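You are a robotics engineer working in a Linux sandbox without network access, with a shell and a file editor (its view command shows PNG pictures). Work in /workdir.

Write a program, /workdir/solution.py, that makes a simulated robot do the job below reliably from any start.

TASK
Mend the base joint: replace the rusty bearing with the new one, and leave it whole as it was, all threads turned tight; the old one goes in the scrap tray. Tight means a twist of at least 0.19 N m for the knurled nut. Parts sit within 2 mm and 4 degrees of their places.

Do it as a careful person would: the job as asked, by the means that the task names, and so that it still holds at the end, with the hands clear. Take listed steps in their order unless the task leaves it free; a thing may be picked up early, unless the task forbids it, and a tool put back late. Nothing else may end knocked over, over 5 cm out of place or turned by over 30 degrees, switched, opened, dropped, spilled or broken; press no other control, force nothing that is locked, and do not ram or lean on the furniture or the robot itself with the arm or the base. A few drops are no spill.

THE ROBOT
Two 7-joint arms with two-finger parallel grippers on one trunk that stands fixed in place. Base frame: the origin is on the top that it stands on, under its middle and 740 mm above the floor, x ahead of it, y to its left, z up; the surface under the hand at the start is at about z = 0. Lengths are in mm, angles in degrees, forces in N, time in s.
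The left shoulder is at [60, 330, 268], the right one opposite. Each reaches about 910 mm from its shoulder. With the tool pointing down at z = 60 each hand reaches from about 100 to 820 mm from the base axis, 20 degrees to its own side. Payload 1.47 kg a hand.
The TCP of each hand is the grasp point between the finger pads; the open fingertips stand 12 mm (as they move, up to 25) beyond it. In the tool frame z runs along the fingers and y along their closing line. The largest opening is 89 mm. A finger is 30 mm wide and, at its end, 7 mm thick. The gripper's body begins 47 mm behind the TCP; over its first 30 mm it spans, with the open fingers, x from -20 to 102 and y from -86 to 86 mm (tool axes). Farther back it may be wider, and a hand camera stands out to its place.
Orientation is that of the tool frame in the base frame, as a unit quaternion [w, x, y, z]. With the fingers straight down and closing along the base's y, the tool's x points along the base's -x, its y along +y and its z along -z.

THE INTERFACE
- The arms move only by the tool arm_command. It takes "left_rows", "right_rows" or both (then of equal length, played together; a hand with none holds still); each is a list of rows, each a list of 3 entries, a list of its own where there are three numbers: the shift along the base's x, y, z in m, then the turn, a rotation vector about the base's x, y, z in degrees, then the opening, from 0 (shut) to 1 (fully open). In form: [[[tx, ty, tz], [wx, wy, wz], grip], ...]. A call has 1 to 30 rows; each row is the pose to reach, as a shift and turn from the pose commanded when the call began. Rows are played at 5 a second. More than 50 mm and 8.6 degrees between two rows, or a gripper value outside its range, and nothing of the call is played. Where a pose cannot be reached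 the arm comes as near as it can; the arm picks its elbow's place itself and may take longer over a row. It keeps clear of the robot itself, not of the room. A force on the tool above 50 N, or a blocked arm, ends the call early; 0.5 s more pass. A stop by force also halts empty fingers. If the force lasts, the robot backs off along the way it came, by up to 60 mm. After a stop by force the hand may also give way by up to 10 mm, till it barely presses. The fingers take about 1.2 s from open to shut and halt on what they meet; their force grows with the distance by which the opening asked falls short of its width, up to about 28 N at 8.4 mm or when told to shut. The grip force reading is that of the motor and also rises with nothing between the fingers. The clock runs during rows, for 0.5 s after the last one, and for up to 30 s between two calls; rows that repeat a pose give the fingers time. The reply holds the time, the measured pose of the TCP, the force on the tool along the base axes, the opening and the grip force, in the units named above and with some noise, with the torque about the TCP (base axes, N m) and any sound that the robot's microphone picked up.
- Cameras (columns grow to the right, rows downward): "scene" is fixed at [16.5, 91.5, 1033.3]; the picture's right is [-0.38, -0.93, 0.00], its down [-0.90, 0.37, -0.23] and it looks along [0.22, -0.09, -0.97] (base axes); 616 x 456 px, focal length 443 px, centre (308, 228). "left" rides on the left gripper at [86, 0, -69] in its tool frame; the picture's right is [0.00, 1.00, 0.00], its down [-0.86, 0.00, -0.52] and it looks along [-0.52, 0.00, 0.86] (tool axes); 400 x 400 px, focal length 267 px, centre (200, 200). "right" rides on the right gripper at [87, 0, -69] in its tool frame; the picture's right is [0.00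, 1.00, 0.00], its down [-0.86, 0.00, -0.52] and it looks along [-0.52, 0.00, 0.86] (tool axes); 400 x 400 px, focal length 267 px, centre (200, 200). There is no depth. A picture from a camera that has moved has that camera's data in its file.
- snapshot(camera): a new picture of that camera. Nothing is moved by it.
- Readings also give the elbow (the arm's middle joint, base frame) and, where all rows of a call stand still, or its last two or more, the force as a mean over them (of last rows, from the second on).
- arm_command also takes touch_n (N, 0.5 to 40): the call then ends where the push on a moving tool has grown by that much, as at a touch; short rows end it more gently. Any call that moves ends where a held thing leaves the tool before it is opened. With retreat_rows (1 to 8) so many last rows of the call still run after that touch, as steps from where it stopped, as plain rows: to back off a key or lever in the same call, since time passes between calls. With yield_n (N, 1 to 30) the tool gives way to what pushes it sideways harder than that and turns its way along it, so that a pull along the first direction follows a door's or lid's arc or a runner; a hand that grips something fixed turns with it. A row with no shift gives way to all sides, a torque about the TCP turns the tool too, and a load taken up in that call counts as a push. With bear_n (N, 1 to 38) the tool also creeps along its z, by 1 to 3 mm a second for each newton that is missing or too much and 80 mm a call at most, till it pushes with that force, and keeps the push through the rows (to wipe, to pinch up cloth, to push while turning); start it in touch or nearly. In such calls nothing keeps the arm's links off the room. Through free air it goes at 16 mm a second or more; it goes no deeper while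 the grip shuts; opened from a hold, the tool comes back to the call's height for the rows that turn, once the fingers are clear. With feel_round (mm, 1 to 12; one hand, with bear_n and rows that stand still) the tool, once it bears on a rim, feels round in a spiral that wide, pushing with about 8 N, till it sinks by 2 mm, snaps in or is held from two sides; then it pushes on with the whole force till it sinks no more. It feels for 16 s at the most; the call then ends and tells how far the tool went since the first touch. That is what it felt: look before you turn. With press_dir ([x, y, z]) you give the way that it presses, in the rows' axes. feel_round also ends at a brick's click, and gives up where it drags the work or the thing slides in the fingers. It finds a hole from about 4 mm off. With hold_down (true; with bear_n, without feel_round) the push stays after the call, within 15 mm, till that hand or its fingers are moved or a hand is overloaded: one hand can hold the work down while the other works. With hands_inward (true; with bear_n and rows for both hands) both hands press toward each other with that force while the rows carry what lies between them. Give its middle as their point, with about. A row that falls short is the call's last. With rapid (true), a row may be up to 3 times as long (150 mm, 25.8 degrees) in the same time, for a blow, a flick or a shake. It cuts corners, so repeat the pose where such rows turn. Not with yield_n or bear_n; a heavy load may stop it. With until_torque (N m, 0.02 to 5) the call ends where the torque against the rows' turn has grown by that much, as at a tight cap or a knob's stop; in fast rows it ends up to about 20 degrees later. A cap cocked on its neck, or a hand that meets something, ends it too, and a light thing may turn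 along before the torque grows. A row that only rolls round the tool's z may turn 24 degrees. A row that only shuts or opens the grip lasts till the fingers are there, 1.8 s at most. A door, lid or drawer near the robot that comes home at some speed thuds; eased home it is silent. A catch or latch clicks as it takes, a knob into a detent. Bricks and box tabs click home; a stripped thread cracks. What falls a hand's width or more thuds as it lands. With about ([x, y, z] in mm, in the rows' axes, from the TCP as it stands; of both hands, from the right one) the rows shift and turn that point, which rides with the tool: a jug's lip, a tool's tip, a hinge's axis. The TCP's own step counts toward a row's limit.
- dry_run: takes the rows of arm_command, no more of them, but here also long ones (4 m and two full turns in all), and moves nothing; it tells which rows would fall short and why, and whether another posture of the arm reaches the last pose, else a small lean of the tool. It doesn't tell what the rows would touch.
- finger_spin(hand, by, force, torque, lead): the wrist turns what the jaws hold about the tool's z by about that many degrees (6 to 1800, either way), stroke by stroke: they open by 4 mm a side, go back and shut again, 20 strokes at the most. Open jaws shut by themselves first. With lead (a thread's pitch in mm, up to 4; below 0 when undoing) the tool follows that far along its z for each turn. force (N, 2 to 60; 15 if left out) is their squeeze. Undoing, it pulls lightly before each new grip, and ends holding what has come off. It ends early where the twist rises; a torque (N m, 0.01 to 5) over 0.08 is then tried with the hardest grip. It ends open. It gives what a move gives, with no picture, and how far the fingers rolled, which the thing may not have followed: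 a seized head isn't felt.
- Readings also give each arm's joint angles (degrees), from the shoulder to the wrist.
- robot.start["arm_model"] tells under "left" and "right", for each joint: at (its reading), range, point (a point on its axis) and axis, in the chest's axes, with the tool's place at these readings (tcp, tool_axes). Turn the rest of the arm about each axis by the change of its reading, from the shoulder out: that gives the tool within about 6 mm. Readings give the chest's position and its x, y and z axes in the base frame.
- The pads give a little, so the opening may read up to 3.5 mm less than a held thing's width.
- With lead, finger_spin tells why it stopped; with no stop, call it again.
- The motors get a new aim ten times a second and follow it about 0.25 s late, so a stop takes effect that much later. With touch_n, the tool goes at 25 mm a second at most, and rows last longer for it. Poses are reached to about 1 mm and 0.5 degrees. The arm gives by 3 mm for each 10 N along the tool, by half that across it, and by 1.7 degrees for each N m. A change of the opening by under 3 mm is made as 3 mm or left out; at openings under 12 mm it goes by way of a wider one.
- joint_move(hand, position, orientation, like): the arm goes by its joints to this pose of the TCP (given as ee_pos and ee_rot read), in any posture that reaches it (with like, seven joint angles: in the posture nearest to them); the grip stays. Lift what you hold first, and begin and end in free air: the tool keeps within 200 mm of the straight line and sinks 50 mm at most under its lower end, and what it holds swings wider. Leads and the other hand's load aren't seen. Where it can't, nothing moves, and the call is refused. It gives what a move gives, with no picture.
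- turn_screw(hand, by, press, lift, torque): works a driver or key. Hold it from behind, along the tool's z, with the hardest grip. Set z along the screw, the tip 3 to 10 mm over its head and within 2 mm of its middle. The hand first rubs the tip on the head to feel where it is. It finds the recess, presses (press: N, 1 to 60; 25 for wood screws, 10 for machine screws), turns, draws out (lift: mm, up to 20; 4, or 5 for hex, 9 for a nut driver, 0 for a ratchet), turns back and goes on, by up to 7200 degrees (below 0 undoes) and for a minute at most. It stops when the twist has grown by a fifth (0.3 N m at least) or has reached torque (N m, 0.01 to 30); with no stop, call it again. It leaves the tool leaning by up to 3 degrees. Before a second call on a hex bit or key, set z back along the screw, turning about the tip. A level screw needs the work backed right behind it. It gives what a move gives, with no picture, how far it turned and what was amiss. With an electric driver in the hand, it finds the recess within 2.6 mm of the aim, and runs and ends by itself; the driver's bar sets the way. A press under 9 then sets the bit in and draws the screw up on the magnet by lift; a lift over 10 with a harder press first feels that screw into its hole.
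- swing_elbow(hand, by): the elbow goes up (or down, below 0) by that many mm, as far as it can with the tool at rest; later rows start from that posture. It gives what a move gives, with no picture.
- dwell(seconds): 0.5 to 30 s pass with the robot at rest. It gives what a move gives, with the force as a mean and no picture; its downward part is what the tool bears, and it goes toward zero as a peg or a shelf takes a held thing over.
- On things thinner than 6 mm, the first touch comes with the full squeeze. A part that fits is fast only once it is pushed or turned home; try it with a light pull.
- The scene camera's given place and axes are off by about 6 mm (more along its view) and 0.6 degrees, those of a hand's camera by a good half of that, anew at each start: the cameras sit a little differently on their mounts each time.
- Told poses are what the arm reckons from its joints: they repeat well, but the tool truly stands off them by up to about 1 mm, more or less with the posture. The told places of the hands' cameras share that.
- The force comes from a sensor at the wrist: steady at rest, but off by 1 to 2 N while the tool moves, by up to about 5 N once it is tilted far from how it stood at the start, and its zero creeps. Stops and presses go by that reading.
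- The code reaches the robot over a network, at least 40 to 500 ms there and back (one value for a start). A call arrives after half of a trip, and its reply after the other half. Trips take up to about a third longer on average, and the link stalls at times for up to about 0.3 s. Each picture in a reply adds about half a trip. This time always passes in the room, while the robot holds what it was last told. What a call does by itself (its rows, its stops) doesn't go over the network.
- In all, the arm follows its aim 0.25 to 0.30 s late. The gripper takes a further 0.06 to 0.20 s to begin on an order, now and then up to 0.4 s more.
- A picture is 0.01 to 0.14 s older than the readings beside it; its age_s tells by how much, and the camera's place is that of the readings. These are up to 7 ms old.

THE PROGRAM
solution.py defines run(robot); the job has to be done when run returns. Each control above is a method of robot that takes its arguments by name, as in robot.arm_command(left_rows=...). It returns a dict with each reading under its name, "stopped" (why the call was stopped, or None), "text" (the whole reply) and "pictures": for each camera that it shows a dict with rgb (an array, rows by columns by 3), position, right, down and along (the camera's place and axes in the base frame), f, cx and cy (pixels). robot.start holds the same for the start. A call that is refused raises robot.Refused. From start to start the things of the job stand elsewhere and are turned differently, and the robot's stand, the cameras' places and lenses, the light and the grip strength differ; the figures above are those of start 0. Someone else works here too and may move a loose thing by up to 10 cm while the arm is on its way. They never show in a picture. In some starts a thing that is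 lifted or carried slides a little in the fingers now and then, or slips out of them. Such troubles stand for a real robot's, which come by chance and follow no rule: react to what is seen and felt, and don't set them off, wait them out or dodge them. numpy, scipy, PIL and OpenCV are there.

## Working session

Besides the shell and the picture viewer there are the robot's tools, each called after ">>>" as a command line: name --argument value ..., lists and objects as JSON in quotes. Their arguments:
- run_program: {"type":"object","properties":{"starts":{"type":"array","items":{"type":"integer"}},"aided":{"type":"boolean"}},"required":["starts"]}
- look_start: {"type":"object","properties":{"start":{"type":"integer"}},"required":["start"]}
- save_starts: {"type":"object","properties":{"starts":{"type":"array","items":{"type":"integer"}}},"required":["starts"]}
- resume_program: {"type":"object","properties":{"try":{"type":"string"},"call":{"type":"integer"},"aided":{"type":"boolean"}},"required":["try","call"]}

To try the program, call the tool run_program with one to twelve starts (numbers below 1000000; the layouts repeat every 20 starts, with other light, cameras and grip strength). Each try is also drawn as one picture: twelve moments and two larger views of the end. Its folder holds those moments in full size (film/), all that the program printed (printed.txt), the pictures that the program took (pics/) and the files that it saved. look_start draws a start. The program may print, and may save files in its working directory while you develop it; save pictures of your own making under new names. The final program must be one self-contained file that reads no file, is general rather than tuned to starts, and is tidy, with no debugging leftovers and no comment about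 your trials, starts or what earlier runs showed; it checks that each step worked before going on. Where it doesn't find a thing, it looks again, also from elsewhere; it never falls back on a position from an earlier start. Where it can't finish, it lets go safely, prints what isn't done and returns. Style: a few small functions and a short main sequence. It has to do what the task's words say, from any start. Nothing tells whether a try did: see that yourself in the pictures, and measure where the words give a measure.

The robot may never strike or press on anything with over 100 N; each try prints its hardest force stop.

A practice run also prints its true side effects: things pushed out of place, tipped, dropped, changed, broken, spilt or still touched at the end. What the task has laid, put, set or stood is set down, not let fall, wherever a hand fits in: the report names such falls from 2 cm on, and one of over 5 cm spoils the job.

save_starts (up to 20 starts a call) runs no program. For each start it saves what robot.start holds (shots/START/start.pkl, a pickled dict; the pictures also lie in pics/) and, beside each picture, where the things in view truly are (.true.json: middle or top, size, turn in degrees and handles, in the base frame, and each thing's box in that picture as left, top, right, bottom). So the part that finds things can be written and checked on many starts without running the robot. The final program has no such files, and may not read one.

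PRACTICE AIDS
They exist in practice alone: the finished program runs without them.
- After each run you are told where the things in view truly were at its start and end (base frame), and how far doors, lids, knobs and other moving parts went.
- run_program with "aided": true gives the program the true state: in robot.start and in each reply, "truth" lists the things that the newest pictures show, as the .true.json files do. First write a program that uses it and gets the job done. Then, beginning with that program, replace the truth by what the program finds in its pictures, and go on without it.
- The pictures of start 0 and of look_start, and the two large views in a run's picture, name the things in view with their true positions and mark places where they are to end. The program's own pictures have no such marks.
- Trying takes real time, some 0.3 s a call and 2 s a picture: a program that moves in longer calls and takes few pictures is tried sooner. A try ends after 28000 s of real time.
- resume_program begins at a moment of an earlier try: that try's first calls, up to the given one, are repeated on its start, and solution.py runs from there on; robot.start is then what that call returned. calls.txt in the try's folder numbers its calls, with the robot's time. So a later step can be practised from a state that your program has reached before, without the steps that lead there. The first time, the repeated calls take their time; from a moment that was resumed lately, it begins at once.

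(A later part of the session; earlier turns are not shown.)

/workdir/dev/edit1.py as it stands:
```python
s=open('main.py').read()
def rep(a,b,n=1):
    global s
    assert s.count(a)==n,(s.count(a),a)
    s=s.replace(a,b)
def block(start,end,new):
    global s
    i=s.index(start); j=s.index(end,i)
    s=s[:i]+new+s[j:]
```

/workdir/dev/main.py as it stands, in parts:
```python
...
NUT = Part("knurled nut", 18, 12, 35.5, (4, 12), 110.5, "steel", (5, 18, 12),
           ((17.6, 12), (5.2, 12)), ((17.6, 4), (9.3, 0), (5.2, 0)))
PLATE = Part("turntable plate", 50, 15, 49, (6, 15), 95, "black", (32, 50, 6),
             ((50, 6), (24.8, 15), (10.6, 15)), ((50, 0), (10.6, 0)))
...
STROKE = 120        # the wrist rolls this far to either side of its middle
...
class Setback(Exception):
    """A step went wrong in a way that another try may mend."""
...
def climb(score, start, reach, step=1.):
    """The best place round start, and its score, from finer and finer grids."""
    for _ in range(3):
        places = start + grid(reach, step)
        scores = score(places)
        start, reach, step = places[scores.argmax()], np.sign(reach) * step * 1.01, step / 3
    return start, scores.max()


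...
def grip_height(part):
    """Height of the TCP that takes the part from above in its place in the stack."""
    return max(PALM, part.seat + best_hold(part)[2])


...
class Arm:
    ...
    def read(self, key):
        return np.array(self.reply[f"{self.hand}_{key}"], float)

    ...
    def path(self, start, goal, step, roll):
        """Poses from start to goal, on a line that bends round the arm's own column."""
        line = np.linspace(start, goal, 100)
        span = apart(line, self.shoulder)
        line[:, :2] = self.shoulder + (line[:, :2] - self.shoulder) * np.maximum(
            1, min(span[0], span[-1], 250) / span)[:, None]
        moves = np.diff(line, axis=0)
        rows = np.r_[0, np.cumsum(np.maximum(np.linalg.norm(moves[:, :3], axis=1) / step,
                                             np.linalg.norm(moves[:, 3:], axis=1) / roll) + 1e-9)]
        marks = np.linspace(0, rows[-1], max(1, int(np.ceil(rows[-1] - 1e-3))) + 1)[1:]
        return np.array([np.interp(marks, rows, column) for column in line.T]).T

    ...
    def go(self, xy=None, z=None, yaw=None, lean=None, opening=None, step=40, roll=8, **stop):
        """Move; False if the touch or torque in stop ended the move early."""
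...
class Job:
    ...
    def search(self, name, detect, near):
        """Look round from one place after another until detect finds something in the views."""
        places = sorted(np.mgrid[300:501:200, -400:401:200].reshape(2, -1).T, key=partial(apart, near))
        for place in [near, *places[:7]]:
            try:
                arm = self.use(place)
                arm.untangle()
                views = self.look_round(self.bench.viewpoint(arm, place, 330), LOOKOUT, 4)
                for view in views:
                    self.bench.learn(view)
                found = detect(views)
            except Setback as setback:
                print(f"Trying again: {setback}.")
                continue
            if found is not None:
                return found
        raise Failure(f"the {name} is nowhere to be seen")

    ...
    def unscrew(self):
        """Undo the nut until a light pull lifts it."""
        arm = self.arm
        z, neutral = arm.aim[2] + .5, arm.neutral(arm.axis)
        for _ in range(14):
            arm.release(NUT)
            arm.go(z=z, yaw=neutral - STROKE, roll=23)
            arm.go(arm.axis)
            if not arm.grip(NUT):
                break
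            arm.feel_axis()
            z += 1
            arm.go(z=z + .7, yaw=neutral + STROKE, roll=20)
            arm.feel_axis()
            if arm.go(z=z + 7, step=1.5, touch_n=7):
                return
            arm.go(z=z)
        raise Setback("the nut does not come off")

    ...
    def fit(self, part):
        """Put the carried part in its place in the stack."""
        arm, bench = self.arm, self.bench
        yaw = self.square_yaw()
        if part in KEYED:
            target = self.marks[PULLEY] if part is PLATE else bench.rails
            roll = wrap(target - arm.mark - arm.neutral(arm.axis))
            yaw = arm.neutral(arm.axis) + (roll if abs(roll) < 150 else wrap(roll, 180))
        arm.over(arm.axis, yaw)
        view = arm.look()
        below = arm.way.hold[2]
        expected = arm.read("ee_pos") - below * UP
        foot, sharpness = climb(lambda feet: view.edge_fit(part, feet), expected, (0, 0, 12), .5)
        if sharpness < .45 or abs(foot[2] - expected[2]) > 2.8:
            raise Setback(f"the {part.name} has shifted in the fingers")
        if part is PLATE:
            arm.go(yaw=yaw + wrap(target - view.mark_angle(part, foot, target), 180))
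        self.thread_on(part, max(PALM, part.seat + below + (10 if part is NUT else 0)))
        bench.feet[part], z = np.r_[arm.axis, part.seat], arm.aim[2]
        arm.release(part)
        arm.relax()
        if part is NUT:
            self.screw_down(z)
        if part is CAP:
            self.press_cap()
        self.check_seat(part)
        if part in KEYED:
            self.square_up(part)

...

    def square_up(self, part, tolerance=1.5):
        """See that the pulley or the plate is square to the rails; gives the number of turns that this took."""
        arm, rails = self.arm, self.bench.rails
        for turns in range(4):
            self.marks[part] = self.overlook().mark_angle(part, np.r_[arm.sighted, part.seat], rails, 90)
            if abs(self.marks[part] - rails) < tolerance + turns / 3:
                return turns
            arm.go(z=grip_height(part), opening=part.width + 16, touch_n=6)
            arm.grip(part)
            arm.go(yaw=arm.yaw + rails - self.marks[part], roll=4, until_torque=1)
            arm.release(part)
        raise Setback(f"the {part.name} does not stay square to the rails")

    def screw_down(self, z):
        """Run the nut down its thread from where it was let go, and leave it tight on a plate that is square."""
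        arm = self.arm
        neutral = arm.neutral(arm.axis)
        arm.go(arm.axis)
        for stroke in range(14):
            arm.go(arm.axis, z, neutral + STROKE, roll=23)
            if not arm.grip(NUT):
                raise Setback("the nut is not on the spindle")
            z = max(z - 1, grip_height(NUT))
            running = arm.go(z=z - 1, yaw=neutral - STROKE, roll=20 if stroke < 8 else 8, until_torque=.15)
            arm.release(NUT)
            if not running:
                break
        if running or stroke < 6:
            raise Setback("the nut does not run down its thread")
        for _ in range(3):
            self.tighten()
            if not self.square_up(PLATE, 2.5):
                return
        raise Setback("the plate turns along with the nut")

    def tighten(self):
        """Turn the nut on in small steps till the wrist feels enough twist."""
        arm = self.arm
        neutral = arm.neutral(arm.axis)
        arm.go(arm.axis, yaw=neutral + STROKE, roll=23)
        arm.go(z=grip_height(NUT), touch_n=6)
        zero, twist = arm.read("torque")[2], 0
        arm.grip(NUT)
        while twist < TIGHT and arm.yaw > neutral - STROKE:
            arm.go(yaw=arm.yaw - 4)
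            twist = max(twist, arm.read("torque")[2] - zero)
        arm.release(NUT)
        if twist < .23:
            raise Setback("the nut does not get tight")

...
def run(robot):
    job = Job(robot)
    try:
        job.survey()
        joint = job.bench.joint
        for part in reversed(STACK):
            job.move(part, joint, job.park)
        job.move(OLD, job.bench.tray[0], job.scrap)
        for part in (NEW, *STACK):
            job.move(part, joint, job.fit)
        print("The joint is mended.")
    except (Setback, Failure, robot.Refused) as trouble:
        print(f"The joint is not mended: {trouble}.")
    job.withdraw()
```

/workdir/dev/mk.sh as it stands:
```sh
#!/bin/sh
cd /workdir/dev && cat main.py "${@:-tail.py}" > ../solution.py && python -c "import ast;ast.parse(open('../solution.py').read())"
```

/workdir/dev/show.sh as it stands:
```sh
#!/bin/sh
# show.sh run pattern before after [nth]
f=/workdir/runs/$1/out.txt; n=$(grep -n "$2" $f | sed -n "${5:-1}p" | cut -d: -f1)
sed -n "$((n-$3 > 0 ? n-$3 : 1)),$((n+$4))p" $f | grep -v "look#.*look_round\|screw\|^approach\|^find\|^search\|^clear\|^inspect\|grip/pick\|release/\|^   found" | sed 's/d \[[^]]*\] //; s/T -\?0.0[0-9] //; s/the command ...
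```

```bash
cd /workdir/dev; cat > e.py <<'E'
exec(open('edit1.py').read())
rep('''        for _ in range(3):
            self.tighten()
            if not self.square_up(PLATE, 2.5):
                return
        raise Setback("the plate turns along with the nut")
''','')
rep('''        """Run the nut down its thread from where it was let go, and leave it tight on a plate that is square."""''',
'''        """Run the nut down its thread, beginning with the TCP at z."""''')
rep('''            self.screw_down(z)
''','''            self.screw_down(z)
            self.tighten()
''')
rep('''    def square_up(self, part, tolerance=1.5):
        """See that the pulley or the plate is square to the rails; gives the number of turns that this took."""''',
'''    def square_up(self, part):
        """Turn the pulley or the plate till it is square to the rails, as it was."""''')
rep('''< tolerance + turns / 3:
                return turns
''','''< 1.5 + turns / 3:
                return
''')
rep('''rails, 90)
            if abs''','''rails)
            if abs''')
rep('''        print("The joint is mended.")''','''        job.square_up(PLATE)
        print("The joint is mended.")''')
rep('''        arm.go(arm.axis, yaw=neutral + STROKE, roll=23)
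        arm.go(z=grip_height(NUT), touch_n=6)
''','''        arm.go(arm.axis)
        arm.go(z=grip_height(NUT), yaw=neutral + STROKE, roll=23)
''')
open('main.py','w').write(s)
E
python e.py; ./mk.sh
```

```text
(no output)
```

>>> run_program --starts '[40,41,42,43,44,45,46,47,48,50,51,52]' --aided true

```text
start 40: the program ran to its end; ended at 605 s after 360 calls; force stops 0; side effects: none; picture: runs/031_start40/film.png
truly, at the start (base frame, mm): new bearing middle [170.0, 210.0, 7.0], turned 60.0 degrees; toothed pulley middle [310.0, 80.0, 88.0], turned -90.0 degrees; turntable plate middle [310.0, 80.0, 103.0], turned -90.0 degrees; knurled nut middle [310.0, 80.0, 117.0], turned -90.0 degrees; dust cap middle [310.0, 80.0, 132.0], turned -90.0 degrees; joint scrap top [407.0, -160.0, 4.0], turned -86.0 degrees; scrap tray middle [407.0, -160.0, 11.0], turned -86.0 degrees; base joint leaflet middle [591.0, 15.0, 133.0], turned -84.0 degrees
truly, at the end (base frame, mm): toothed pulley middle [310.0, 80.0, 88.0], turned -90.0 degrees; turntable plate middle [309.0, 80.0, 103.0], turned -90.0 degrees; knurled nut middle [310.0, 80.0, 126.0], turned 165.0 degrees; dust cap middle [170.0, 6.0, 8.0], turned -101.0 degrees; rusty bearing middle [404.0, -162.0, 11.0], turned 55.0 degrees; joint scrap top [407.0, -159.0, 4.0], turned -86.0 degrees
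The joint is not mended: row 1 steps farther than a row can; nothing moved.

start 41: the program ran to its end; ended at 650 s after 397 calls; force stops 0; side effects: none; picture: runs/031_start41/film.png
truly, at the start (base frame, mm): new bearing middle [589.0, 353.0, 7.0], turned -49.0 degrees; toothed pulley middle [347.0, 120.0, 88.0], turned -135.0 degrees; turntable plate middle [347.0, 120.0, 103.0], turned -135.0 degrees; knurled nut middle [347.0, 120.0, 117.0], turned -135.0 degrees; dust cap middle [347.0, 120.0, 132.0], turned -135.0 degrees; joint scrap top [134.0, -47.0, 4.0], turned -134.0 degrees; base joint leaflet middle [566.0, 0.0, 133.0], turned -146.0 degrees
truly, at the end (base frame, mm): toothed pulley middle [347.0, 120.0, 88.0], turned -135.0 degrees; turntable plate middle [347.0, 120.0, 103.0], turned -135.0 degrees; knurled nut middle [347.0, 120.0, 117.0], turned 68.0 degrees; dust cap middle [347.0, 120.0, 133.0], turned -165.0 degrees; rusty bearing middle [134.0, -44.0, 11.0], turned -153.0 degrees; joint scrap top [134.0, -49.0, 4.0], turned -134.0 degrees
The joint is mended.

start 42: the program ran to its end; ended at 739 s after 454 calls; force stops 0; side effects: none; picture: runs/031_start42/film.png
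truly, at the start (base frame, mm): new bearing middle [552.0, 243.0, 7.0], turned -97.0 degrees; toothed pulley middle [347.0, 191.0, 88.0], turned -135.0 degrees; turntable plate middle [347.0, 191.0, 103.0], turned -135.0 degrees; knurled nut middle [347.0, 191.0, 117.0], turned -135.0 degrees; dust cap middle [347.0, 191.0, 132.0], turned -135.0 degrees; joint scrap top [190.0, 51.0, 4.0], turned -156.0 degrees; base joint leaflet middle [522.0, -38.0, 133.0], turned -139.0 degrees; scrap tray middle [190.0, 51.0, 11.0], turned -156.0 degrees
truly, at the end (base frame, mm): turntable plate middle [346.0, 191.0, 103.0], turned -134.0 degrees; knurled nut middle [347.0, 191.0, 117.0], turned -177.0 degrees; dust cap middle [347.0, 191.0, 132.0], turned -178.0 degrees; rusty bearing middle [190.0, 53.0, 11.0], turned -155.0 degrees; joint scrap top [191.0, 50.0, 4.0], turned -156.0 degrees
Trying again: the fingers missed the brass spacer.
Trying again: the left arm did not get there (stopped in row 4 (left hand): the held thing left the tool; the
The joint is mended.

start 43: the program ran to its end; ended at 730 s after 425 calls; force stops 0; side effects: none; picture: runs/031_start43/film.png
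truly, at the start (base frame, mm): new bearing middle [365.0, 213.0, 7.0], turned -77.0 degrees; toothed pulley middle [360.0, 30.0, 88.0], turned -90.0 degrees; turntable plate middle [360.0, 30.0, 103.0], turned -90.0 degrees; knurled nut middle [360.0, 30.0, 117.0], turned -90.0 degrees; dust cap middle [360.0, 30.0, 132.0], turned -90.0 degrees; rusty bearing middle [360.0, 30.0, 59.0], turned -90.0 degrees; joint scrap top [388.0, -240.0, 4.0], turned -90.0 degrees; base joint leaflet middle [606.0, 135.0, 133.0], turned -95.0 degrees; scrap tray middle [388.0, -240.0, 11.0], turned -90.0 degrees
truly, at the end (base frame, mm): toothed pulley middle [360.0, 30.0, 88.0], turned -90.0 degrees; turntable plate middle [360.0, 30.0, 103.0], turned -89.0 degrees; knurled nut middle [360.0, 30.0, 126.0], turned -15.0 degrees; dust cap middle [205.0, 29.0, 8.0], turned -140.0 degrees; rusty bearing middle [387.0, -240.0, 11.0], turned -72.0 degrees; joint scrap top [389.0, -240.0, 4.0], turned -90.0 degrees
Trying again: the right arm did not get there (stopped in row 2 (right hand): the held thing left the tool; th
Trying again: the left arm did not get there (stopped in row 4 (left hand): the held thing left the tool; the
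Trying again: the left arm did not get there (stopped in row 6 (left hand): the held thing left the tool; the
The joint is not mended: row 1 steps farther than a row can; nothing moved.

start 44: the program ran to its end; ended at 606 s after 371 calls; force stops 0; side effects: none; picture: runs/031_start44/film.png
truly, at the start (base frame, mm): new bearing middle [164.0, 242.0, 7.0], turned 0.0 degrees; turntable plate middle [210.0, 80.0, 103.0], turned -90.0 degrees; knurled nut middle [210.0, 80.0, 117.0], turned -90.0 degrees; dust cap middle [210.0, 80.0, 132.0], turned -90.0 degrees; joint scrap top [274.0, -209.0, 4.0], turned -66.0 degrees; base joint leaflet middle [489.0, 26.0, 133.0], turned -95.0 degrees; scrap tray middle [274.0, -209.0, 11.0], turned -66.0 degrees
truly, at the end (base frame, mm): toothed pulley middle [210.0, 80.0, 88.0], turned -90.0 degrees; turntable plate middle [210.0, 80.0, 103.0], turned -90.0 degrees; knurled nut middle [210.0, 80.0, 126.0], turned 120.0 degrees; dust cap middle [211.0, -87.0, 8.0], turned -85.0 degrees; rusty bearing middle [271.0, -209.0, 11.0], turned -30.0 degrees; joint scrap top [274.0, -208.0, 4.0], turned -66.0 degrees
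Trying again: the brass spacer has been moved.
The joint is not mended: row 1 steps farther than a row can; nothing moved.

start 45: the program ran to its end; ended at 523 s after 319 calls; force stops 0; side effects: none; picture: runs/031_start45/film.png
truly, at the start (base frame, mm): new bearing middle [191.0, 129.0, 7.0], turned -148.0 degrees; toothed pulley middle [360.0, 30.0, 88.0], turned -90.0 degrees; turntable plate middle [360.0, 30.0, 103.0], turned -90.0 degrees; knurled nut middle [360.0, 30.0, 117.0], turned -90.0 degrees; dust cap middle [360.0, 30.0, 132.0], turned -90.0 degrees; rusty bearing middle [360.0, 30.0, 59.0], turned -90.0 degrees; joint scrap top [388.0, -162.0, 4.0], turned -95.0 degrees; scrap tray middle [388.0, -162.0, 11.0], turned -95.0 degrees; base joint leaflet middle [656.0, -47.0, 133.0], turned -90.0 degrees
truly, at the end (base frame, mm): new bearing middle [360.0, 30.0, 59.0], turned -91.0 degrees; toothed pulley middle [360.0, 30.0, 88.0], turned -89.0 degrees; turntable plate middle [360.0, 30.0, 103.0], turned -89.0 degrees; knurled nut middle [360.0, 31.0, 126.0], turned -105.0 degrees; dust cap middle [206.0, 31.0, 8.0], turned -50.0 degrees; rusty bearing middle [385.0, -163.0, 11.0], turned -78.0 degrees; joint scrap top [389.0, -161.0, 4.0], turned -95.0 degrees
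The joint is not mended: row 1 steps farther than a row can; nothing moved.

start 46: the program ran to its end; ended at 589 s after 350 calls; force stops 0; side effects: none; picture: runs/031_start46/film.png
truly, at the start (base frame, mm): new bearing middle [192.0, 204.0, 7.0], turned -90.0 degrees; turntable plate middle [260.0, 30.0, 103.0], turned -90.0 degrees; knurled nut middle [260.0, 30.0, 117.0], turned -90.0 degrees; dust cap middle [260.0, 30.0, 132.0], turned -90.0 degrees; joint scrap top [322.0, -220.0, 4.0], turned -96.0 degrees; base joint leaflet middle [551.0, 106.0, 133.0], turned -88.0 degrees; scrap tray middle [322.0, -220.0, 11.0], turned -96.0 degrees
truly, at the end (base frame, mm): toothed pulley middle [260.0, 30.0, 88.0], turned -92.0 degrees; turntable plate middle [260.0, 30.0, 103.0], turned -91.0 degrees; knurled nut middle [260.0, 30.0, 126.0], turned -165.0 degrees; dust cap middle [284.0, 195.0, 8.0], turned -91.0 degrees; rusty bearing middle [321.0, -223.0, 11.0], turned -68.0 degrees; joint scrap top [322.0, -220.0, 4.0], turned -96.0 degrees
The joint is not mended: row 1 steps farther than a row can; nothing moved.

start 47: the program ran to its end; ended at 736 s after 412 calls; force stops 0; side effects: none; picture: runs/031_start47/film.png
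truly, at the start (base frame, mm): new bearing middle [283.0, 228.0, 7.0], turned -124.0 degrees; toothed pulley middle [310.0, -20.0, 88.0], turned -90.0 degrees; turntable plate middle [310.0, -20.0, 103.0], turned -90.0 degrees; knurled nut middle [310.0, -20.0, 117.0], turned -90.0 degrees; dust cap middle [310.0, -20.0, 132.0], turned -90.0 degrees; joint scrap top [277.0, -267.0, 4.0], turned -115.0 degrees; base joint leaflet middle [596.0, -88.0, 133.0], turned -91.0 degrees; scrap tray middle [277.0, -267.0, 11.0], turned -115.0 degrees
truly, at the end (base frame, mm): toothed pulley middle [310.0, -20.0, 88.0], turned -89.0 degrees; turntable plate middle [310.0, -19.0, 103.0], turned -89.0 degrees; knurled nut middle [310.0, -20.0, 117.0], turned 154.0 degrees; dust cap middle [310.0, -20.0, 132.0], turned -150.0 degrees; rusty bearing middle [273.0, -270.0, 11.0], turned -89.0 degrees; joint scrap top [277.0, -267.0, 4.0], turned -115.0 degrees
The joint is mended.

start 48: the program ran to its end; ended at 933 s after 448 calls; force stops 0; side effects: none; picture: runs/031_start48/film.png
truly, at the start (base frame, mm): new bearing middle [408.0, 21.0, 7.0], turned 37.0 degrees; toothed pulley middle [347.0, 120.0, 88.0], turned -135.0 degrees; turntable plate middle [347.0, 120.0, 103.0], turned -135.0 degrees; knurled nut middle [347.0, 120.0, 117.0], turned -135.0 degrees; dust cap middle [347.0, 120.0, 132.0], turned -135.0 degrees; joint scrap top [194.0, -28.0, 4.0], turned -160.0 degrees; base joint leaflet middle [604.0, -1.0, 133.0], turned -139.0 degrees; scrap tray middle [194.0, -28.0, 11.0], turned -160.0 degrees
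truly, at the end (base frame, mm): toothed pulley middle [346.0, 120.0, 88.0], turned -134.0 degrees; turntable plate middle [346.0, 120.0, 103.0], turned -134.0 degrees; knurled nut middle [347.0, 120.0, 117.0], turned 65.0 degrees; dust cap middle [347.0, 120.0, 132.0], turned -165.0 degrees; rusty bearing middle [192.0, -25.0, 11.0], turned -160.0 degrees; joint scrap top [194.0, -29.0, 4.0], turned -160.0 degrees
Trying again: the left arm did not get there (stopped in row 2 (left hand): the held thing left the tool; the
The joint is mended.

start 50: the program ran to its end; ended at 672 s after 348 calls; force stops 0; side effects: none; picture: runs/031_start50/film.png
truly, at the start (base frame, mm): new bearing middle [203.0, 222.0, 7.0], turned 115.0 degrees; turntable plate middle [160.0, 30.0, 103.0], turned -90.0 degrees; knurled nut middle [160.0, 30.0, 117.0], turned -90.0 degrees; dust cap middle [160.0, 30.0, 132.0], turned -90.0 degrees; joint scrap top [277.0, -244.0, 4.0], turned -88.0 degrees; base joint leaflet middle [459.0, -25.0, 133.0], turned -92.0 degrees; scrap tray middle [277.0, -244.0, 11.0], turned -88.0 degrees
truly, at the end (base frame, mm): toothed pulley middle [160.0, 30.0, 88.0], turned -90.0 degrees; turntable plate middle [160.0, 30.0, 103.0], turned -89.0 degrees; knurled nut middle [160.0, 30.0, 126.0], turned -75.0 degrees; dust cap middle [251.0, -125.0, 8.0], turned -142.0 degrees; rusty bearing middle [273.0, -244.0, 11.0], turned -128.0 degrees; joint scrap top [277.0, -244.0, 4.0], turned -88.0 degrees
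Trying again: the brass spacer has been moved.
The joint is not mended: row 1 steps farther than a row can; nothing moved.

start 51: the program ran to its end; ended at 699 s after 377 calls; force stops 0; side effects: none; picture: runs/031_start51/film.png
truly, at the start (base frame, mm): new bearing middle [350.0, 187.0, 7.0], turned 57.0 degrees; turntable plate middle [260.0, 30.0, 103.0], turned -90.0 degrees; knurled nut middle [260.0, 30.0, 117.0], turned -90.0 degrees; dust cap middle [260.0, 30.0, 132.0], turned -90.0 degrees; joint scrap top [220.0, -196.0, 4.0], turned -97.0 degrees; base joint leaflet middle [537.0, -94.0, 133.0], turned -82.0 degrees; scrap tray middle [220.0, -196.0, 11.0], turned -97.0 degrees
truly, at the end (base frame, mm): toothed pulley middle [260.0, 30.0, 88.0], turned -90.0 degrees; turntable plate middle [259.0, 31.0, 103.0], turned -89.0 degrees; knurled nut middle [260.0, 30.0, 126.0], turned 149.0 degrees; dust cap middle [335.0, -140.0, 8.0], turned -149.0 degrees; rusty bearing middle [217.0, -199.0, 11.0], turned -65.0 degrees; joint scrap top [220.0, -196.0, 4.0], turned -97.0 degrees
Trying again: the left arm did not get there (stopped in row 4 (left hand): the held thing left the tool; the
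The joint is not mended: row 1 steps farther than a row can; nothing moved.

start 52: the program ran to its end; ended at 533 s after 323 calls; force stops 0; side effects: none; picture: runs/031_start52/film.png
truly, at the start (base frame, mm): new bearing middle [234.0, 76.0, 7.0], turned 20.0 degrees; toothed pulley middle [360.0, 130.0, 88.0], turned -90.0 degrees; turntable plate middle [360.0, 130.0, 103.0], turned -90.0 degrees; knurled nut middle [360.0, 130.0, 117.0], turned -90.0 degrees; dust cap middle [360.0, 130.0, 132.0], turned -90.0 degrees; joint scrap top [338.0, -141.0, 4.0], turned -64.0 degrees; scrap tray middle [338.0, -141.0, 11.0], turned -64.0 degrees; base joint leaflet middle [652.0, 65.0, 133.0], turned -90.0 degrees
truly, at the end (base frame, mm): turntable plate middle [360.0, 130.0, 103.0], turned -90.0 degrees; knurled nut middle [360.0, 130.0, 126.0], turned 124.0 degrees; dust cap middle [360.0, 290.0, 8.0], turned -82.0 degrees; rusty bearing middle [339.0, -140.0, 11.0], turned 151.0 degrees; joint scrap top [338.0, -141.0, 4.0], turned -64.0 degrees
The joint is not mended: row 1 steps farther than a row can; nothing moved.
```

```bash
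cd /workdir/dev; cat > e.py <<'E'
exec(open('edit1.py').read())
rep('''        moves = np.diff(line, axis=0)
        rows = np.r_[0, np.cumsum(np.maximum(np.linalg.norm(moves[:, :3], axis=1) / step,
                                             np.linalg.norm(moves[:, 3:], axis=1) / roll) + 1e-9)]
''','''        shift, turn = (np.linalg.norm(moves, axis=1) for moves in np.split(np.diff(line, axis=0), [3], axis=1))
        fast = np.maximum(shift / min(step, 1), turn / roll)    # only rows that barely shift may roll over 8 degrees
        rows = np.r_[0, np.cumsum(np.minimum(fast, np.maximum(shift / step, turn / min(roll, 8))) + 1e-9)]
''')
rep('''            except Setback as setback:
                print(f"Trying again: {setback}.")
                self.astray.add(part)''','''            except (Setback, self.robot.Refused) as setback:
                print(f"Trying again: {setback}.")
                self.astray.add(part)''')
open('main.py','w').write(s)
E
python e.py; ./mk.sh; cd ..; for r in 42 43 48 51; do f=runs/031_start$r/out.txt; echo == $r; grep -B3 -A12 "^Trying" $f | grep -v "look#.*look_round\|^approach\|^find\|^search\|^clear\|^inspect\|^   found" | grep "held thing left.*pos\|pose \|missed\|grip/" | sed 's/the \(left\|right\) arm did not get there//; s/the commanded pose is now the measured one//; s/array//g' | cut -c1-220; done
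```

```text
== 42
   go 396 l grip/pick_up  -> True pos [300.  430.7  26.2] d [0.1 0.5] yaw 0 lean 0 F [ 0.  -0.1 -0.3] T 0.02 open 0.0  
Trying again: the fingers missed the brass spacer.
   go 509 l grip/pick_up  -> True pos [408.8 389.7  30.7] d [ 0.1 -0.2] yaw -60 lean 0 F [ 0.2  0.  -0.1] T 0.00 open 50.0  
   go 512 l over/fit  ->  (stopped in row 4 (left hand): the held thing left the tool; ) pos [408.7 389.6 167.7] d [ 0.3 -0.2] yaw -60 lean 0 F [ 0.1 -0.1 -0.2] T 0.01 open 0.0  
Trying again:  (stopped in row 4 (left hand): the held thing left the tool; ).
== 43
   go 354 r grip/take_off  -> True pos [360.4  30.8  84.4] d [ 0.1 -0.4] yaw -50 lean 0 F [-0.2 -0.5  0.4] T 0.02 open 46.9  
   go 358 r lift/take_off 15 ->  (stopped in row 2 (right hand): the held thing left the tool; ) pos [360.5  30.1 145.5] d [-0.1 -1.5] yaw -50 lean 0 F [-1.  -2.9  0.8] T -0.01 open 9.6  
Trying again:  (stopped in row 2 (right hand): the held thing left the tool; ).
   go 451 l grip/pick_up  -> True pos [364.9 213.4  25.8] d [ 0.5 -0.2] yaw -0 lean 0 F [ 0.  -0.8  1.5] T 0.00 open 45.9  
   go 454 l over/fit  ->  (stopped in row 4 (left hand): the held thing left the tool; ) pos [364.5 213.5 167.4] d [0.1 0. ] yaw -0 lean 0 F [-0.1 -0.5  0.6] T -0.02 open 0.0  
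Trying again:  (stopped in row 4 (left hand): the held thing left the tool; ).
   go 580 l grip/pick_up  -> True pos [408.8 295.7  34.7] d [0.  0.3] yaw 60 lean 0 F [ 0.1 -0.6  1.7] T 0.00 open 47.9  
   go 586 l over/fit  ->  (stopped in row 6 (left hand): the held thing left the tool; ) pos [376.7 121.3 184.8] d [ 0.1 -0.3] yaw 52 lean 0 F [ 0.4 -0.7  0.6] T -0.01 open 0.0  
Trying again:  (stopped in row 6 (left hand): the held thing left the tool; ).
== 48
   go 368 l grip/take_off  -> True pos [346.6 119.7 111. ] d [ 0.3 -0.3] yaw -9 lean 0 F [-0.3  0.2  0.7] T -0.01 open 48.0  
   go 372 l lift/take_off 15 ->  (stopped in row 2 (left hand): the held thing left the tool; ) pos [346.9 120.  154.4] d [0.  0.1] yaw -9 lean 0 F [-0.4  0.3  0.3] T -0.02 open 0.0  
Trying again:  (stopped in row 2 (left hand): the held thing left the tool; ).
== 51
   go 590 l grip/pick_up  -> True pos [445.1 218.8  30.5] d [-0.7  0.1] yaw 60 lean 0 F [-0.3 -0.4  1.2] T 0.04 open 48.4  
   go 594 l over/fit  ->  (stopped in row 4 (left hand): the held thing left the tool; ) pos [444.7 218.5 158.8] d [0.1 0. ] yaw 60 lean 0 F [ 0.5 -0.5  0.4] T 0.01 open 0.0  
Trying again:  (stopped in row 4 (left hand): the held thing left the tool; ).
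```

>>> run_program --starts '[40,43,53,54,55,56,57,58,59,44,50,52]' --aided true

```text
start 40: the program ran to its end; ended at 588 s after 336 calls; force stops 0; side effects: none; picture: runs/032_start40/film.png
truly, at the start (base frame, mm): new bearing middle [170.0, 210.0, 7.0], turned 60.0 degrees; toothed pulley middle [310.0, 80.0, 88.0], turned -90.0 degrees; turntable plate middle [310.0, 80.0, 103.0], turned -90.0 degrees; knurled nut middle [310.0, 80.0, 117.0], turned -90.0 degrees; dust cap middle [310.0, 80.0, 132.0], turned -90.0 degrees; joint scrap top [407.0, -160.0, 4.0], turned -86.0 degrees; scrap tray middle [407.0, -160.0, 11.0], turned -86.0 degrees; base joint leaflet middle [591.0, 15.0, 133.0], turned -84.0 degrees
truly, at the end (base frame, mm): new bearing middle [310.0, 80.0, 59.0], turned 18.0 degrees; brass spacer middle [310.0, 80.0, 71.0], turned -15.0 degrees; toothed pulley middle [187.0, -73.0, 12.0], turned -93.0 degrees; turntable plate middle [160.0, 90.0, 8.0], turned -53.0 degrees; dust cap middle [170.0, 5.0, 8.0], turned -101.0 degrees; rusty bearing middle [404.0, -162.0, 11.0], turned 56.0 degrees; joint scrap top [407.0, -160.0, 4.0], turned -86.0 degrees
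Trying again: the rows must be a list of 1 to 30 entries.
Trying again: the fingers missed the toothed pulley.
The joint is not mended: the toothed pulley lies upside down, where the fingers cannot take it.

start 43: the program ran to its end; ended at 749 s after 432 calls; force stops 0; side effects: none; picture: runs/032_start43/film.png
truly, at the start (base frame, mm): new bearing middle [365.0, 213.0, 7.0], turned -77.0 degrees; toothed pulley middle [360.0, 30.0, 88.0], turned -90.0 degrees; turntable plate middle [360.0, 30.0, 103.0], turned -90.0 degrees; knurled nut middle [360.0, 30.0, 117.0], turned -90.0 degrees; dust cap middle [360.0, 30.0, 132.0], turned -90.0 degrees; rusty bearing middle [360.0, 30.0, 59.0], turned -90.0 degrees; joint scrap top [388.0, -240.0, 4.0], turned -90.0 degrees; base joint leaflet middle [606.0, 135.0, 133.0], turned -95.0 degrees; scrap tray middle [388.0, -240.0, 11.0], turned -90.0 degrees
truly, at the end (base frame, mm): toothed pulley middle [361.0, 30.0, 88.0], turned -90.0 degrees; turntable plate middle [360.0, 30.0, 103.0], turned -90.0 degrees; knurled nut middle [360.0, 30.0, 117.0], turned 126.0 degrees; dust cap middle [360.0, 30.0, 133.0], turned -75.0 degrees; rusty bearing middle [387.0, -241.0, 11.0], turned -75.0 degrees; joint scrap top [389.0, -240.0, 4.0], turned -90.0 degrees
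Trying again: the left arm did not get there (stopped in row 1 (left hand): the held thing left the tool; the
The joint is mended.

start 53: the program ran to its end; ended at 736 s after 400 calls; force stops 0; side effects: none; picture: runs/032_start53/film.png
truly, at the start (base frame, mm): new bearing middle [595.0, 348.0, 7.0], turned 86.0 degrees; turntable plate middle [347.0, 191.0, 103.0], turned -135.0 degrees; knurled nut middle [347.0, 191.0, 117.0], turned -135.0 degrees; dust cap middle [347.0, 191.0, 132.0], turned -135.0 degrees; joint scrap top [194.0, 69.0, 4.0], turned -141.0 degrees; scrap tray middle [194.0, 69.0, 11.0], turned -141.0 degrees; base joint leaflet middle [588.0, 76.0, 133.0], turned -131.0 degrees
truly, at the end (base frame, mm): turntable plate middle [346.0, 191.0, 103.0], turned -135.0 degrees; knurled nut middle [347.0, 191.0, 117.0], turned -173.0 degrees; dust cap middle [347.0, 191.0, 132.0], turned 180.0 degrees; rusty bearing middle [194.0, 72.0, 11.0], turned -152.0 degrees; joint scrap top [195.0, 68.0, 4.0], turned -141.0 degrees
The joint is mended.

start 54: the program ran to its end; ended at 755 s after 430 calls; force stops 0; side effects: none; picture: runs/032_start54/film.png
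truly, at the start (base frame, mm): new bearing middle [227.0, 190.0, 7.0], turned 23.0 degrees; toothed pulley middle [360.0, 30.0, 88.0], turned -90.0 degrees; turntable plate middle [360.0, 30.0, 103.0], turned -90.0 degrees; knurled nut middle [360.0, 30.0, 117.0], turned -90.0 degrees; dust cap middle [360.0, 30.0, 132.0], turned -90.0 degrees; joint scrap top [521.0, -224.0, 4.0], turned -102.0 degrees; base joint leaflet middle [573.0, 89.0, 133.0], turned -79.0 degrees; scrap tray middle [521.0, -224.0, 11.0], turned -102.0 degrees; grease carton middle [665.0, 520.0, 40.0], turned -94.0 degrees
truly, at the end (base frame, mm): toothed pulley middle [360.0, 30.0, 88.0], turned -89.0 degrees; turntable plate middle [360.0, 30.0, 103.0], turned -89.0 degrees; knurled nut middle [360.0, 30.0, 117.0], turned -114.0 degrees; dust cap middle [360.0, 30.0, 132.0], turned 19.0 degrees; rusty bearing middle [518.0, -225.0, 11.0], turned -77.0 degrees; joint scrap top [522.0, -224.0, 4.0], turned -102.0 degrees
Trying again: the fingers missed the dust cap.
The joint is mended.

start 55: the program ran to its end; ended at 670 s after 394 calls; force stops 0; side effects: none; picture: runs/032_start55/film.png
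truly, at the start (base frame, mm): new bearing middle [545.0, 346.0, 7.0], turned -128.0 degrees; toothed pulley middle [382.0, 155.0, 88.0], turned -135.0 degrees; turntable plate middle [382.0, 155.0, 103.0], turned -135.0 degrees; knurled nut middle [382.0, 155.0, 117.0], turned -135.0 degrees; dust cap middle [382.0, 155.0, 132.0], turned -135.0 degrees; joint scrap top [261.0, -23.0, 4.0], turned -160.0 degrees; base joint leaflet middle [491.0, -104.0, 133.0], turned -133.0 degrees; scrap tray middle [261.0, -23.0, 11.0], turned -160.0 degrees
truly, at the end (base frame, mm): turntable plate middle [381.0, 155.0, 103.0], turned -135.0 degrees; knurled nut middle [382.0, 155.0, 117.0], turned -161.0 degrees; dust cap middle [382.0, 155.0, 132.0], turned -166.0 degrees; rusty bearing middle [260.0, -22.0, 11.0], turned 180.0 degrees; joint scrap top [261.0, -23.0, 4.0], turned -160.0 degrees
The joint is mended.

start 56: the program ran to its end; ended at 800 s after 420 calls; force stops 0; side effects: none; picture: runs/032_start56/film.png
truly, at the start (base frame, mm): new bearing middle [153.0, 235.0, 7.0], turned -2.0 degrees; turntable plate middle [260.0, 30.0, 103.0], turned -90.0 degrees; knurled nut middle [260.0, 30.0, 117.0], turned -90.0 degrees; dust cap middle [260.0, 30.0, 132.0], turned -90.0 degrees; joint scrap top [239.0, -234.0, 4.0], turned -102.0 degrees; base joint leaflet middle [538.0, 19.0, 133.0], turned -96.0 degrees; scrap tray middle [239.0, -234.0, 11.0], turned -102.0 degrees
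truly, at the end (base frame, mm): toothed pulley middle [260.0, 30.0, 88.0], turned -89.0 degrees; turntable plate middle [259.0, 30.0, 103.0], turned -89.0 degrees; knurled nut middle [260.0, 30.0, 117.0], turned -174.0 degrees; dust cap middle [260.0, 30.0, 132.0], turned -60.0 degrees; rusty bearing middle [235.0, -237.0, 11.0], turned -77.0 degrees; joint scrap top [239.0, -234.0, 4.0], turned -102.0 degrees
The joint is mended.

start 57: the program ran to its end; ended at 766 s after 393 calls; force stops 0; side effects: none; picture: runs/032_start57/film.png
truly, at the start (base frame, mm): new bearing middle [380.0, 383.0, 7.0], turned -30.0 degrees; turntable plate middle [346.0, 191.0, 103.0], turned -135.0 degrees; knurled nut middle [346.0, 191.0, 117.0], turned -135.0 degrees; dust cap middle [346.0, 191.0, 132.0], turned -135.0 degrees; joint scrap top [178.0, 8.0, 4.0], turned -149.0 degrees; base joint leaflet middle [583.0, 77.0, 133.0], turned -143.0 degrees; scrap tray middle [178.0, 8.0, 11.0], turned -149.0 degrees
truly, at the end (base frame, mm): turntable plate middle [347.0, 190.0, 103.0], turned -134.0 degrees; knurled nut middle [346.0, 191.0, 117.0], turned -177.0 degrees; dust cap middle [346.0, 191.0, 132.0], turned -180.0 degrees; rusty bearing middle [177.0, 12.0, 11.0], turned -160.0 degrees; joint scrap top [178.0, 7.0, 4.0], turned -149.0 degrees
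The joint is mended.

start 58: the program ran to its end; ended at 786 s after 453 calls; force stops 1, the hardest at 50 N; side effects: none; picture: runs/032_start58/film.png
truly, at the start (base frame, mm): new bearing middle [212.0, 261.0, 7.0], turned 23.0 degrees; turntable plate middle [210.0, 80.0, 103.0], turned -90.0 degrees; knurled nut middle [210.0, 80.0, 117.0], turned -90.0 degrees; dust cap middle [210.0, 80.0, 132.0], turned -90.0 degrees; joint scrap top [270.0, -214.0, 4.0], turned -81.0 degrees; base joint leaflet middle [456.0, 144.0, 133.0], turned -80.0 degrees; scrap tray middle [270.0, -214.0, 11.0], turned -81.0 degrees
truly, at the end (base frame, mm): toothed pulley middle [210.0, 80.0, 88.0], turned -90.0 degrees; turntable plate middle [210.0, 80.0, 103.0], turned -90.0 degrees; knurled nut middle [210.0, 80.0, 117.0], turned 109.0 degrees; dust cap middle [210.0, 80.0, 132.0], turned -14.0 degrees; rusty bearing middle [268.0, -214.0, 11.0], turned -61.0 degrees; joint scrap top [270.0, -214.0, 4.0], turned -81.0 degrees
Trying again: the left arm did not get there (stopped in row 5 (left hand): the force on the tool passed its l
The joint is mended.

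start 59: the program ran to its end; ended at 770 s after 389 calls; force stops 0; side effects: none; picture: runs/032_start59/film.png
truly, at the start (base frame, mm): new bearing middle [391.0, 315.0, 7.0], turned 123.0 degrees; turntable plate middle [382.0, 155.0, 103.0], turned -135.0 degrees; knurled nut middle [382.0, 155.0, 117.0], turned -135.0 degrees; dust cap middle [382.0, 155.0, 132.0], turned -135.0 degrees; joint scrap top [202.0, -47.0, 4.0], turned -173.0 degrees; base joint leaflet middle [595.0, 65.0, 133.0], turned -136.0 degrees; scrap tray middle [202.0, -47.0, 11.0], turned -173.0 degrees
truly, at the end (base frame, mm): turntable plate middle [382.0, 155.0, 103.0], turned -136.0 degrees; knurled nut middle [382.0, 155.0, 117.0], turned -142.0 degrees; dust cap middle [382.0, 155.0, 132.0], turned -135.0 degrees; rusty bearing middle [201.0, -45.0, 11.0], turned -160.0 degrees; joint scrap top [203.0, -48.0, 4.0], turned -173.0 degrees
The joint is mended.

start 44: the program ran to its end; ended at 744 s after 449 calls; force stops 0; side effects: none; picture: runs/032_start44/film.png
truly, at the start (base frame, mm): new bearing middle [164.0, 242.0, 7.0], turned 0.0 degrees; turntable plate middle [210.0, 80.0, 103.0], turned -90.0 degrees; knurled nut middle [210.0, 80.0, 117.0], turned -90.0 degrees; dust cap middle [210.0, 80.0, 132.0], turned -90.0 degrees; joint scrap top [274.0, -209.0, 4.0], turned -66.0 degrees; base joint leaflet middle [489.0, 26.0, 133.0], turned -95.0 degrees; scrap tray middle [274.0, -209.0, 11.0], turned -66.0 degrees
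truly, at the end (base frame, mm): toothed pulley middle [210.0, 80.0, 88.0], turned -90.0 degrees; turntable plate middle [210.0, 80.0, 103.0], turned -90.0 degrees; knurled nut middle [210.0, 80.0, 117.0], turned 105.0 degrees; dust cap middle [210.0, 80.0, 132.0], turned -15.0 degrees; rusty bearing middle [271.0, -209.0, 11.0], turned -30.0 degrees; joint scrap top [274.0, -209.0, 4.0], turned -66.0 degrees
Trying again: the brass spacer has been moved.
The joint is mended.

start 50: the program ran to its end; ended at 837 s after 426 calls; force stops 0; side effects: none; picture: runs/032_start50/film.png
truly, at the start (base frame, mm): new bearing middle [203.0, 222.0, 7.0], turned 115.0 degrees; turntable plate middle [160.0, 30.0, 103.0], turned -90.0 degrees; knurled nut middle [160.0, 30.0, 117.0], turned -90.0 degrees; dust cap middle [160.0, 30.0, 132.0], turned -90.0 degrees; joint scrap top [277.0, -244.0, 4.0], turned -88.0 degrees; base joint leaflet middle [459.0, -25.0, 133.0], turned -92.0 degrees; scrap tray middle [277.0, -244.0, 11.0], turned -88.0 degrees
truly, at the end (base frame, mm): toothed pulley middle [160.0, 30.0, 88.0], turned -90.0 degrees; turntable plate middle [160.0, 30.0, 103.0], turned -89.0 degrees; knurled nut middle [160.0, 30.0, 117.0], turned -99.0 degrees; dust cap middle [160.0, 30.0, 132.0], turned 137.0 degrees; rusty bearing middle [273.0, -245.0, 11.0], turned -128.0 degrees; joint scrap top [278.0, -244.0, 4.0], turned -88.0 degrees
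Trying again: the knurled nut has been moved.
The joint is mended.

start 52: the program ran to its end; ended at 748 s after 439 calls; force stops 1, the hardest at 50 N; side effects: none; picture: runs/032_start52/film.png
truly, at the start (base frame, mm): new bearing middle [234.0, 76.0, 7.0], turned 20.0 degrees; toothed pulley middle [360.0, 130.0, 88.0], turned -90.0 degrees; turntable plate middle [360.0, 130.0, 103.0], turned -90.0 degrees; knurled nut middle [360.0, 130.0, 117.0], turned -90.0 degrees; dust cap middle [360.0, 130.0, 132.0], turned -90.0 degrees; joint scrap top [338.0, -141.0, 4.0], turned -64.0 degrees; scrap tray middle [338.0, -141.0, 11.0], turned -64.0 degrees; base joint leaflet middle [652.0, 65.0, 133.0], turned -90.0 degrees
truly, at the end (base frame, mm): turntable plate middle [359.0, 131.0, 103.0], turned -90.0 degrees; knurled nut middle [360.0, 130.0, 117.0], turned 172.0 degrees; dust cap middle [360.0, 130.0, 132.0], turned -75.0 degrees; rusty bearing middle [338.0, -140.0, 11.0], turned 151.0 degrees; joint scrap top [338.0, -141.0, 4.0], turned -64.0 degrees
Trying again: the left arm did not get there (stopped in row 5 (left hand): the held thing left the tool; the
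The joint is mended.
```

```bash
cd /workdir; dev/show.sh 032_start40 "rows must be" 8 40; echo; dev/show.sh 032_start58 "^Trying" 10 8
```

```text
   dry no [169.3 208.4  24.2] 0 0
   dry no [169.3 208.4  24.2] -15 0
   dry no [169.3 208.4  24.2] 15 0
   dry no [169.3 208.4  24.2] -30 0
   dry no [169.3 208.4  24.2] 30 0
   dry no [169.3 208.4  24.2] 45 0
   dry no [169.3 208.4  24.2] -45 0
   dry no [169.3 208.4  24.2] 60 0
Trying again: the rows must be a list of 1 to 30 entries.
   go 398 l look_round/search/find  -> True pos [270.9  74.8 300. ] yaw 120 lean 0 F [-0.6 -0.1  0.5] open 88.4 ODD [-40.5 -71.5  49.3 126.8  48.8 107.7  68.3] 
   swung left untangle/untangle/inspect [307.5  82.5] : [ [-40.5 -71.5  49.3 126.8  48.8 107.7  68.3] -> [ 43.8 -23.6   1.  114.9   0.3  88.7  -0.4] [307.9  81.8 380.2] None
   pose new bearing near [170.  207.9   0. ] 4 views -> (([169.4, 208.3,  -0.1]), [0.0, 0.0, 1.0]) true [170.0, 210.0, 7.0] yaw 60.0 tilt 0 11s
   dry no [169.4 208.3  24.5] 0 0
   dry no [169.4 208.3  24.5] -15 0
   dry no [169.4 208.3  24.5] 15 0
   dry no [169.4 208.3  24.5] -30 0
   dry no [169.4 208.3  24.5] 30 0
   dry no [169.4 208.3  24.5] 45 0
   dry no [169.4 208.3  24.5] -45 0
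   dry no [169.4 208.3  24.5] 60 0
   dry no [169.4 208.3  24.5] -120 0
   way 0 -20 0 0 [12.5  0.  25.6]
   go 437 l pick_up 6 -> True pos [166.5 210.8  83.3] yaw 0 lean -20 F [-0.2 -0.5  0.4] open 64.4  
   look#39 pick_up:new bearing at [166.5 210.8  83.3] [170.0, 210.0, 7.0] yaw 60.0 tilt 0
   go 441 l pick_up 5 -> True pos [167.9 210.7  28.6] yaw -0 lean -20 F [-0.3 -0.4  0.6] open 64.4  
   go 444 l lift/pick_up 15 -> True pos [168.3 210.4  48.8] yaw -0 lean -20 F [-0.2 -0.4 -0.8] open 46.9  
set_down ['new bearing', ([365, 560,   0])] t=444.3
   way -90 -20 0 0 [12.6 -0.  26.1]
   go 456 l set_down/park 4 -> False pos [363.4 561.9  28.4] yaw -90 lean -20 F [-0.1 -0.6  0.5] open 46.9  
   look#40 set_down/park:new bearing at [365.9 559.4 130.3] [365.0, 560.0, 7.0] yaw 55.0 tilt 0

   go 332 l take_off 6 -> True pos [210.7  78.8  91.9] yaw 59 lean 0 F [-0.4  0.   0.6] open 45.3  
   go 333 l grip/take_off  -> True pos [210.6  78.8  91.8] yaw 59 lean 0 F [-0.2 -0.3  0.6] open 28.8  
   axis feel_axis/take_off yaw 180 [-0.0, -0.0] -> [210.39, 78.8] F [-0.2 -0.3  0.6]
   go 338 l lift/take_off 15 -> True pos [210.3  79.2 184.9] yaw 59 lean 0 F [-0.2 -0.1  0.2] open 28.8  
set_down ['brass spacer', ([320, 560,   0])] t=337.6
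   way -90 0 0 0 [ 0.   0.  26.2]
   go 350 l set_down/park 4 ->  (stopped in row 5 (left hand): the force on the tool passed its limit at 50 N ; ) pos [320.8 559.6  25.6] yaw -90 lean 0 F [0.  0.1 0.2] open 28.8  
Trying again:  (stopped in row 5 (left hand): the force on the tool passed its limit at 50 N ; ).
   swung left untangle/untangle/clear_han:  [  62.4  -11.4 -108.3  153.2  -25.9   25.5  -71.1] -> [-40.4 -24.   -0.7 115.3  -0.4  88.4   0.3] [323.2 561.4 380.3] None
set_down ['brass spacer', ([320, 560,   0])] t=354.7
   way 15 0 0 0 [ 0.   0.  26.2]
   go 365 l set_down/park/clear_hand 4 -> False pos [319.8 559.4  25.8] yaw 15 lean 0 F [-0.5 -0.5  1.3] open 28.8  
   look#28 set_down/park/clear_hand:brass spacer at [319.3 559.4 130.1] [319.0, 559.0, 5.0] yaw -34.0 tilt 0
```

```bash
cd /workdir; grep -n "limit\|50 N\|force" runs/032_start52/calls.txt runs/032_start52/printed.txt | head -5 | cut -c1-300; grep -n "feel ->" runs/032_start52/out.txt | cut -c1-250; dev/show.sh 032_start52 "^Trying" 6 10
```

```text
246:   feel -> [361.1 130.4  82.8] [ 0.2 -0.1 -0. ] ['the left tool went since the first touch: [-0.8, 0.1, 0.1]', 'stops so far: 1, the hardest at 50 N', ' after the stop); the commanded pose is now the measured one']
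372:   feel -> [360.5 130.4 150.3] [-0.5  0.  -0. ] ['the left tool went since the first touch: [0.5, 0.0, -1.0]', 'heard: snap', 'stops so far: 1, the hardest at 50 N', 'd from two sides; the commanded pose is now the measured one']
   go 255 l lift/take_off 15 -> True pos [359.2 130.1 184.3] yaw 120 lean 0 F [ 0.2 -0.1 -1.2] open 36.0  
set_down ['knurled nut', ([435, 295,   0])] t=255.1
   way 90 0 0 0 [ 0.   0.  25.8]
   go 266 l set_down/park 4 ->  (stopped in row 5 (left hand): the held thing left the tool; ) pos [435.8 294.7  38.9] yaw 90 lean 0 F [ 0.4  0.4 -0.6] open 0.0  
Trying again:  (stopped in row 5 (left hand): the held thing left the tool; ).
```

```bash
cd /workdir; cat > dev/t_res.py <<'E'
import re,glob,numpy as np,sys
R={};F={}
for f in sorted(sum([glob.glob(f'/workdir/runs/{p}/out.txt') for p in sys.argv[1:]],[])):
    felt=None;row=[]
    for l in open(f):
        if 'feel ->' in l: felt=re.search(r'first touch: \[([^\]]*)\]',l); felt=eval(felt.group(1))[2] if felt else np.nan
        m=re.search(r'threaded (.*) x (\S+) y (\S+) hold \[\s*(\S+)',l)
        if m:
            R.setdefault(m.group(1),[]).append((float(m.group(2))-float(m.group(4)),float(m.group(3)),felt is not None, felt is not None and felt>-1.5)); felt=None
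            row.append(f"{float(m.group(2))-float(m.group(4)):.1f}")
    print(f.split('/')[-2],*row)
np.set_printoptions(precision=2,suppress=True)
for k,a in R.items(): a=np.array(a,float); print(k,len(a),a.mean(0),a.std(0)[:2])
E
python dev/t_res.py '031*' '032*'; dev/show.sh 032_start40 "missed the toothed" 8 14; grep -c "dry no" runs/031_start40/out.txt runs/030_start20/out.txt;  grep -A12 "^move \['new" runs/031_start40/out.txt | cut -c1-150
```

```text
031_start40 0.3 -1.2 -0.1 -1.6 0.6
031_start41 1.0 -0.8 0.4 -0.9 1.1 0.0
031_start42 1.2 0.9 1.0 0.9 0.4 0.6
031_start43 0.3 0.7 0.0 0.4 0.4
031_start44 0.9 1.2 1.2 -0.7 1.5
031_start45 0.5 0.7 1.7 -0.1 -0.6
031_start46 -0.1 0.9 1.2 -0.3 1.5
031_start47 -0.8 0.9 0.8 0.3 1.3 1.5
031_start48 1.1 0.4 1.5 1.6 1.4 1.4
031_start50 1.8 -1.2 0.5 -0.1 1.4
031_start51 -0.9 -0.5 -0.2 -0.1 -0.1
031_start52 -0.3 0.0 0.7 -1.2 0.4
032_start40 0.5 -0.4
032_start43 1.2 0.4 0.6 -0.1 0.5 0.1
032_start44 1.0 -2.0 -0.6 -0.6 2.2 -1.5
032_start50 0.1 0.1 1.6 0.2 1.2 -1.0
032_start52 -0.9 -0.3 0.4 -0.4 0.1 -1.5
032_start53 -0.7 1.5 2.0 1.8 2.0 2.0
032_start54 0.3 -0.1 1.4 -0.7 0.5 -0.6
032_start55 0.5 0.2 0.6 1.1 0.2 0.0
032_start56 0.0 -0.3 -0.5 -0.5 0.6 -0.5
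032_start57 0.1 0.7 0.4 -0.3 0.5 0.7
032_start58 0.9 -0.1 0.6 0.4 1.4 0.7
032_start59 -0.3 0.0 -0.3 -0.2 0.0 1.0
new bearing 24 [ 0.32 -0.05  0.58  0.25] [0.72 0.45]
brass spacer 24 [0.07 0.03 0.62 0.25] [0.82 0.5 ]
toothed pulley 23 [0.65 0.07 0.52 0.3 ] [0.71 0.48]
turntable plate 23 [-0.05  0.19  0.35  0.17] [0.81 0.43]
knurled nut 23 [ 0.8  -0.03  0.7   0.17] [0.69 0.49]
dust cap 15 [0.19 0.1  0.87 0.53] [1.04 0.6 ]
   way 60 0 0 0 [ 0.   0.  34.5]
   go 539 l pick_up 6 -> True pos [281.4 -99.3  89.3] yaw 60 lean 0 F [-0.3  0.3  0.2] open 65.3  
   look#47 pick_up:toothed pulley at [281.4 -99.3  89.3] [281.0, -99.0, 12.0] yaw -93.0 tilt 0
   go 543 l pick_up 5 -> True pos [ 281.2 -100.1   34.9] yaw 60 lean 0 F [-0.2  0.1  0. ] open 65.3  
Trying again: the fingers missed the toothed pulley.
   swung left untangle/rest/switch [138.7 546.1] :  [ 48.9  21.4  13.7 125.4  -8.4  34.1  66.1] -> [-71.7 -20.2   0.8  68.6   0.4 131.4  -0.6] [138.3 545.9 599.9] None
   pose toothed pulley near [187.5 -72.5   0. ] 4 views -> (([186.4, -74.2,  14.9]), [-0.0, -0.0, -1.0]) true [187.0, -73.0, 12.0] yaw -93.0 tilt 0 11s
runs/031_start40/out.txt:9
runs/030_start20/out.txt:10
move ['new bearing', array([310. ,  78.7]), 'fit'] t=378.4
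clear_hand [] t=378.4
find ['new bearing'] t=378.4
   found (array([169.7, 208.3,   0. ]), array([0., 0., 1.]))
   swung right untangle/rest/switch [ 276.1 -408.7] time: 384.2 left_ee_pos: [138.5, 546.5, 599.6] left_ee_rot:  [  -8.2   -9.7   34.   143.3    8.   
approach ['new bearing', array([169.7, 208.3,   0. ])] t=344.3
   dry no [169.7 208.3  24.6] 0 0
   dry no [169.7 208.3  24.6] -15 0
   dry no [169.7 208.3  24.6] 15 0
   dry no [169.7 208.3  24.6] -30 0
   dry no [169.7 208.3  24.6] 30 0
   dry no [169.7 208.3  24.6] 45 0
   dry no [169.7 208.3  24.6] -45 0
```

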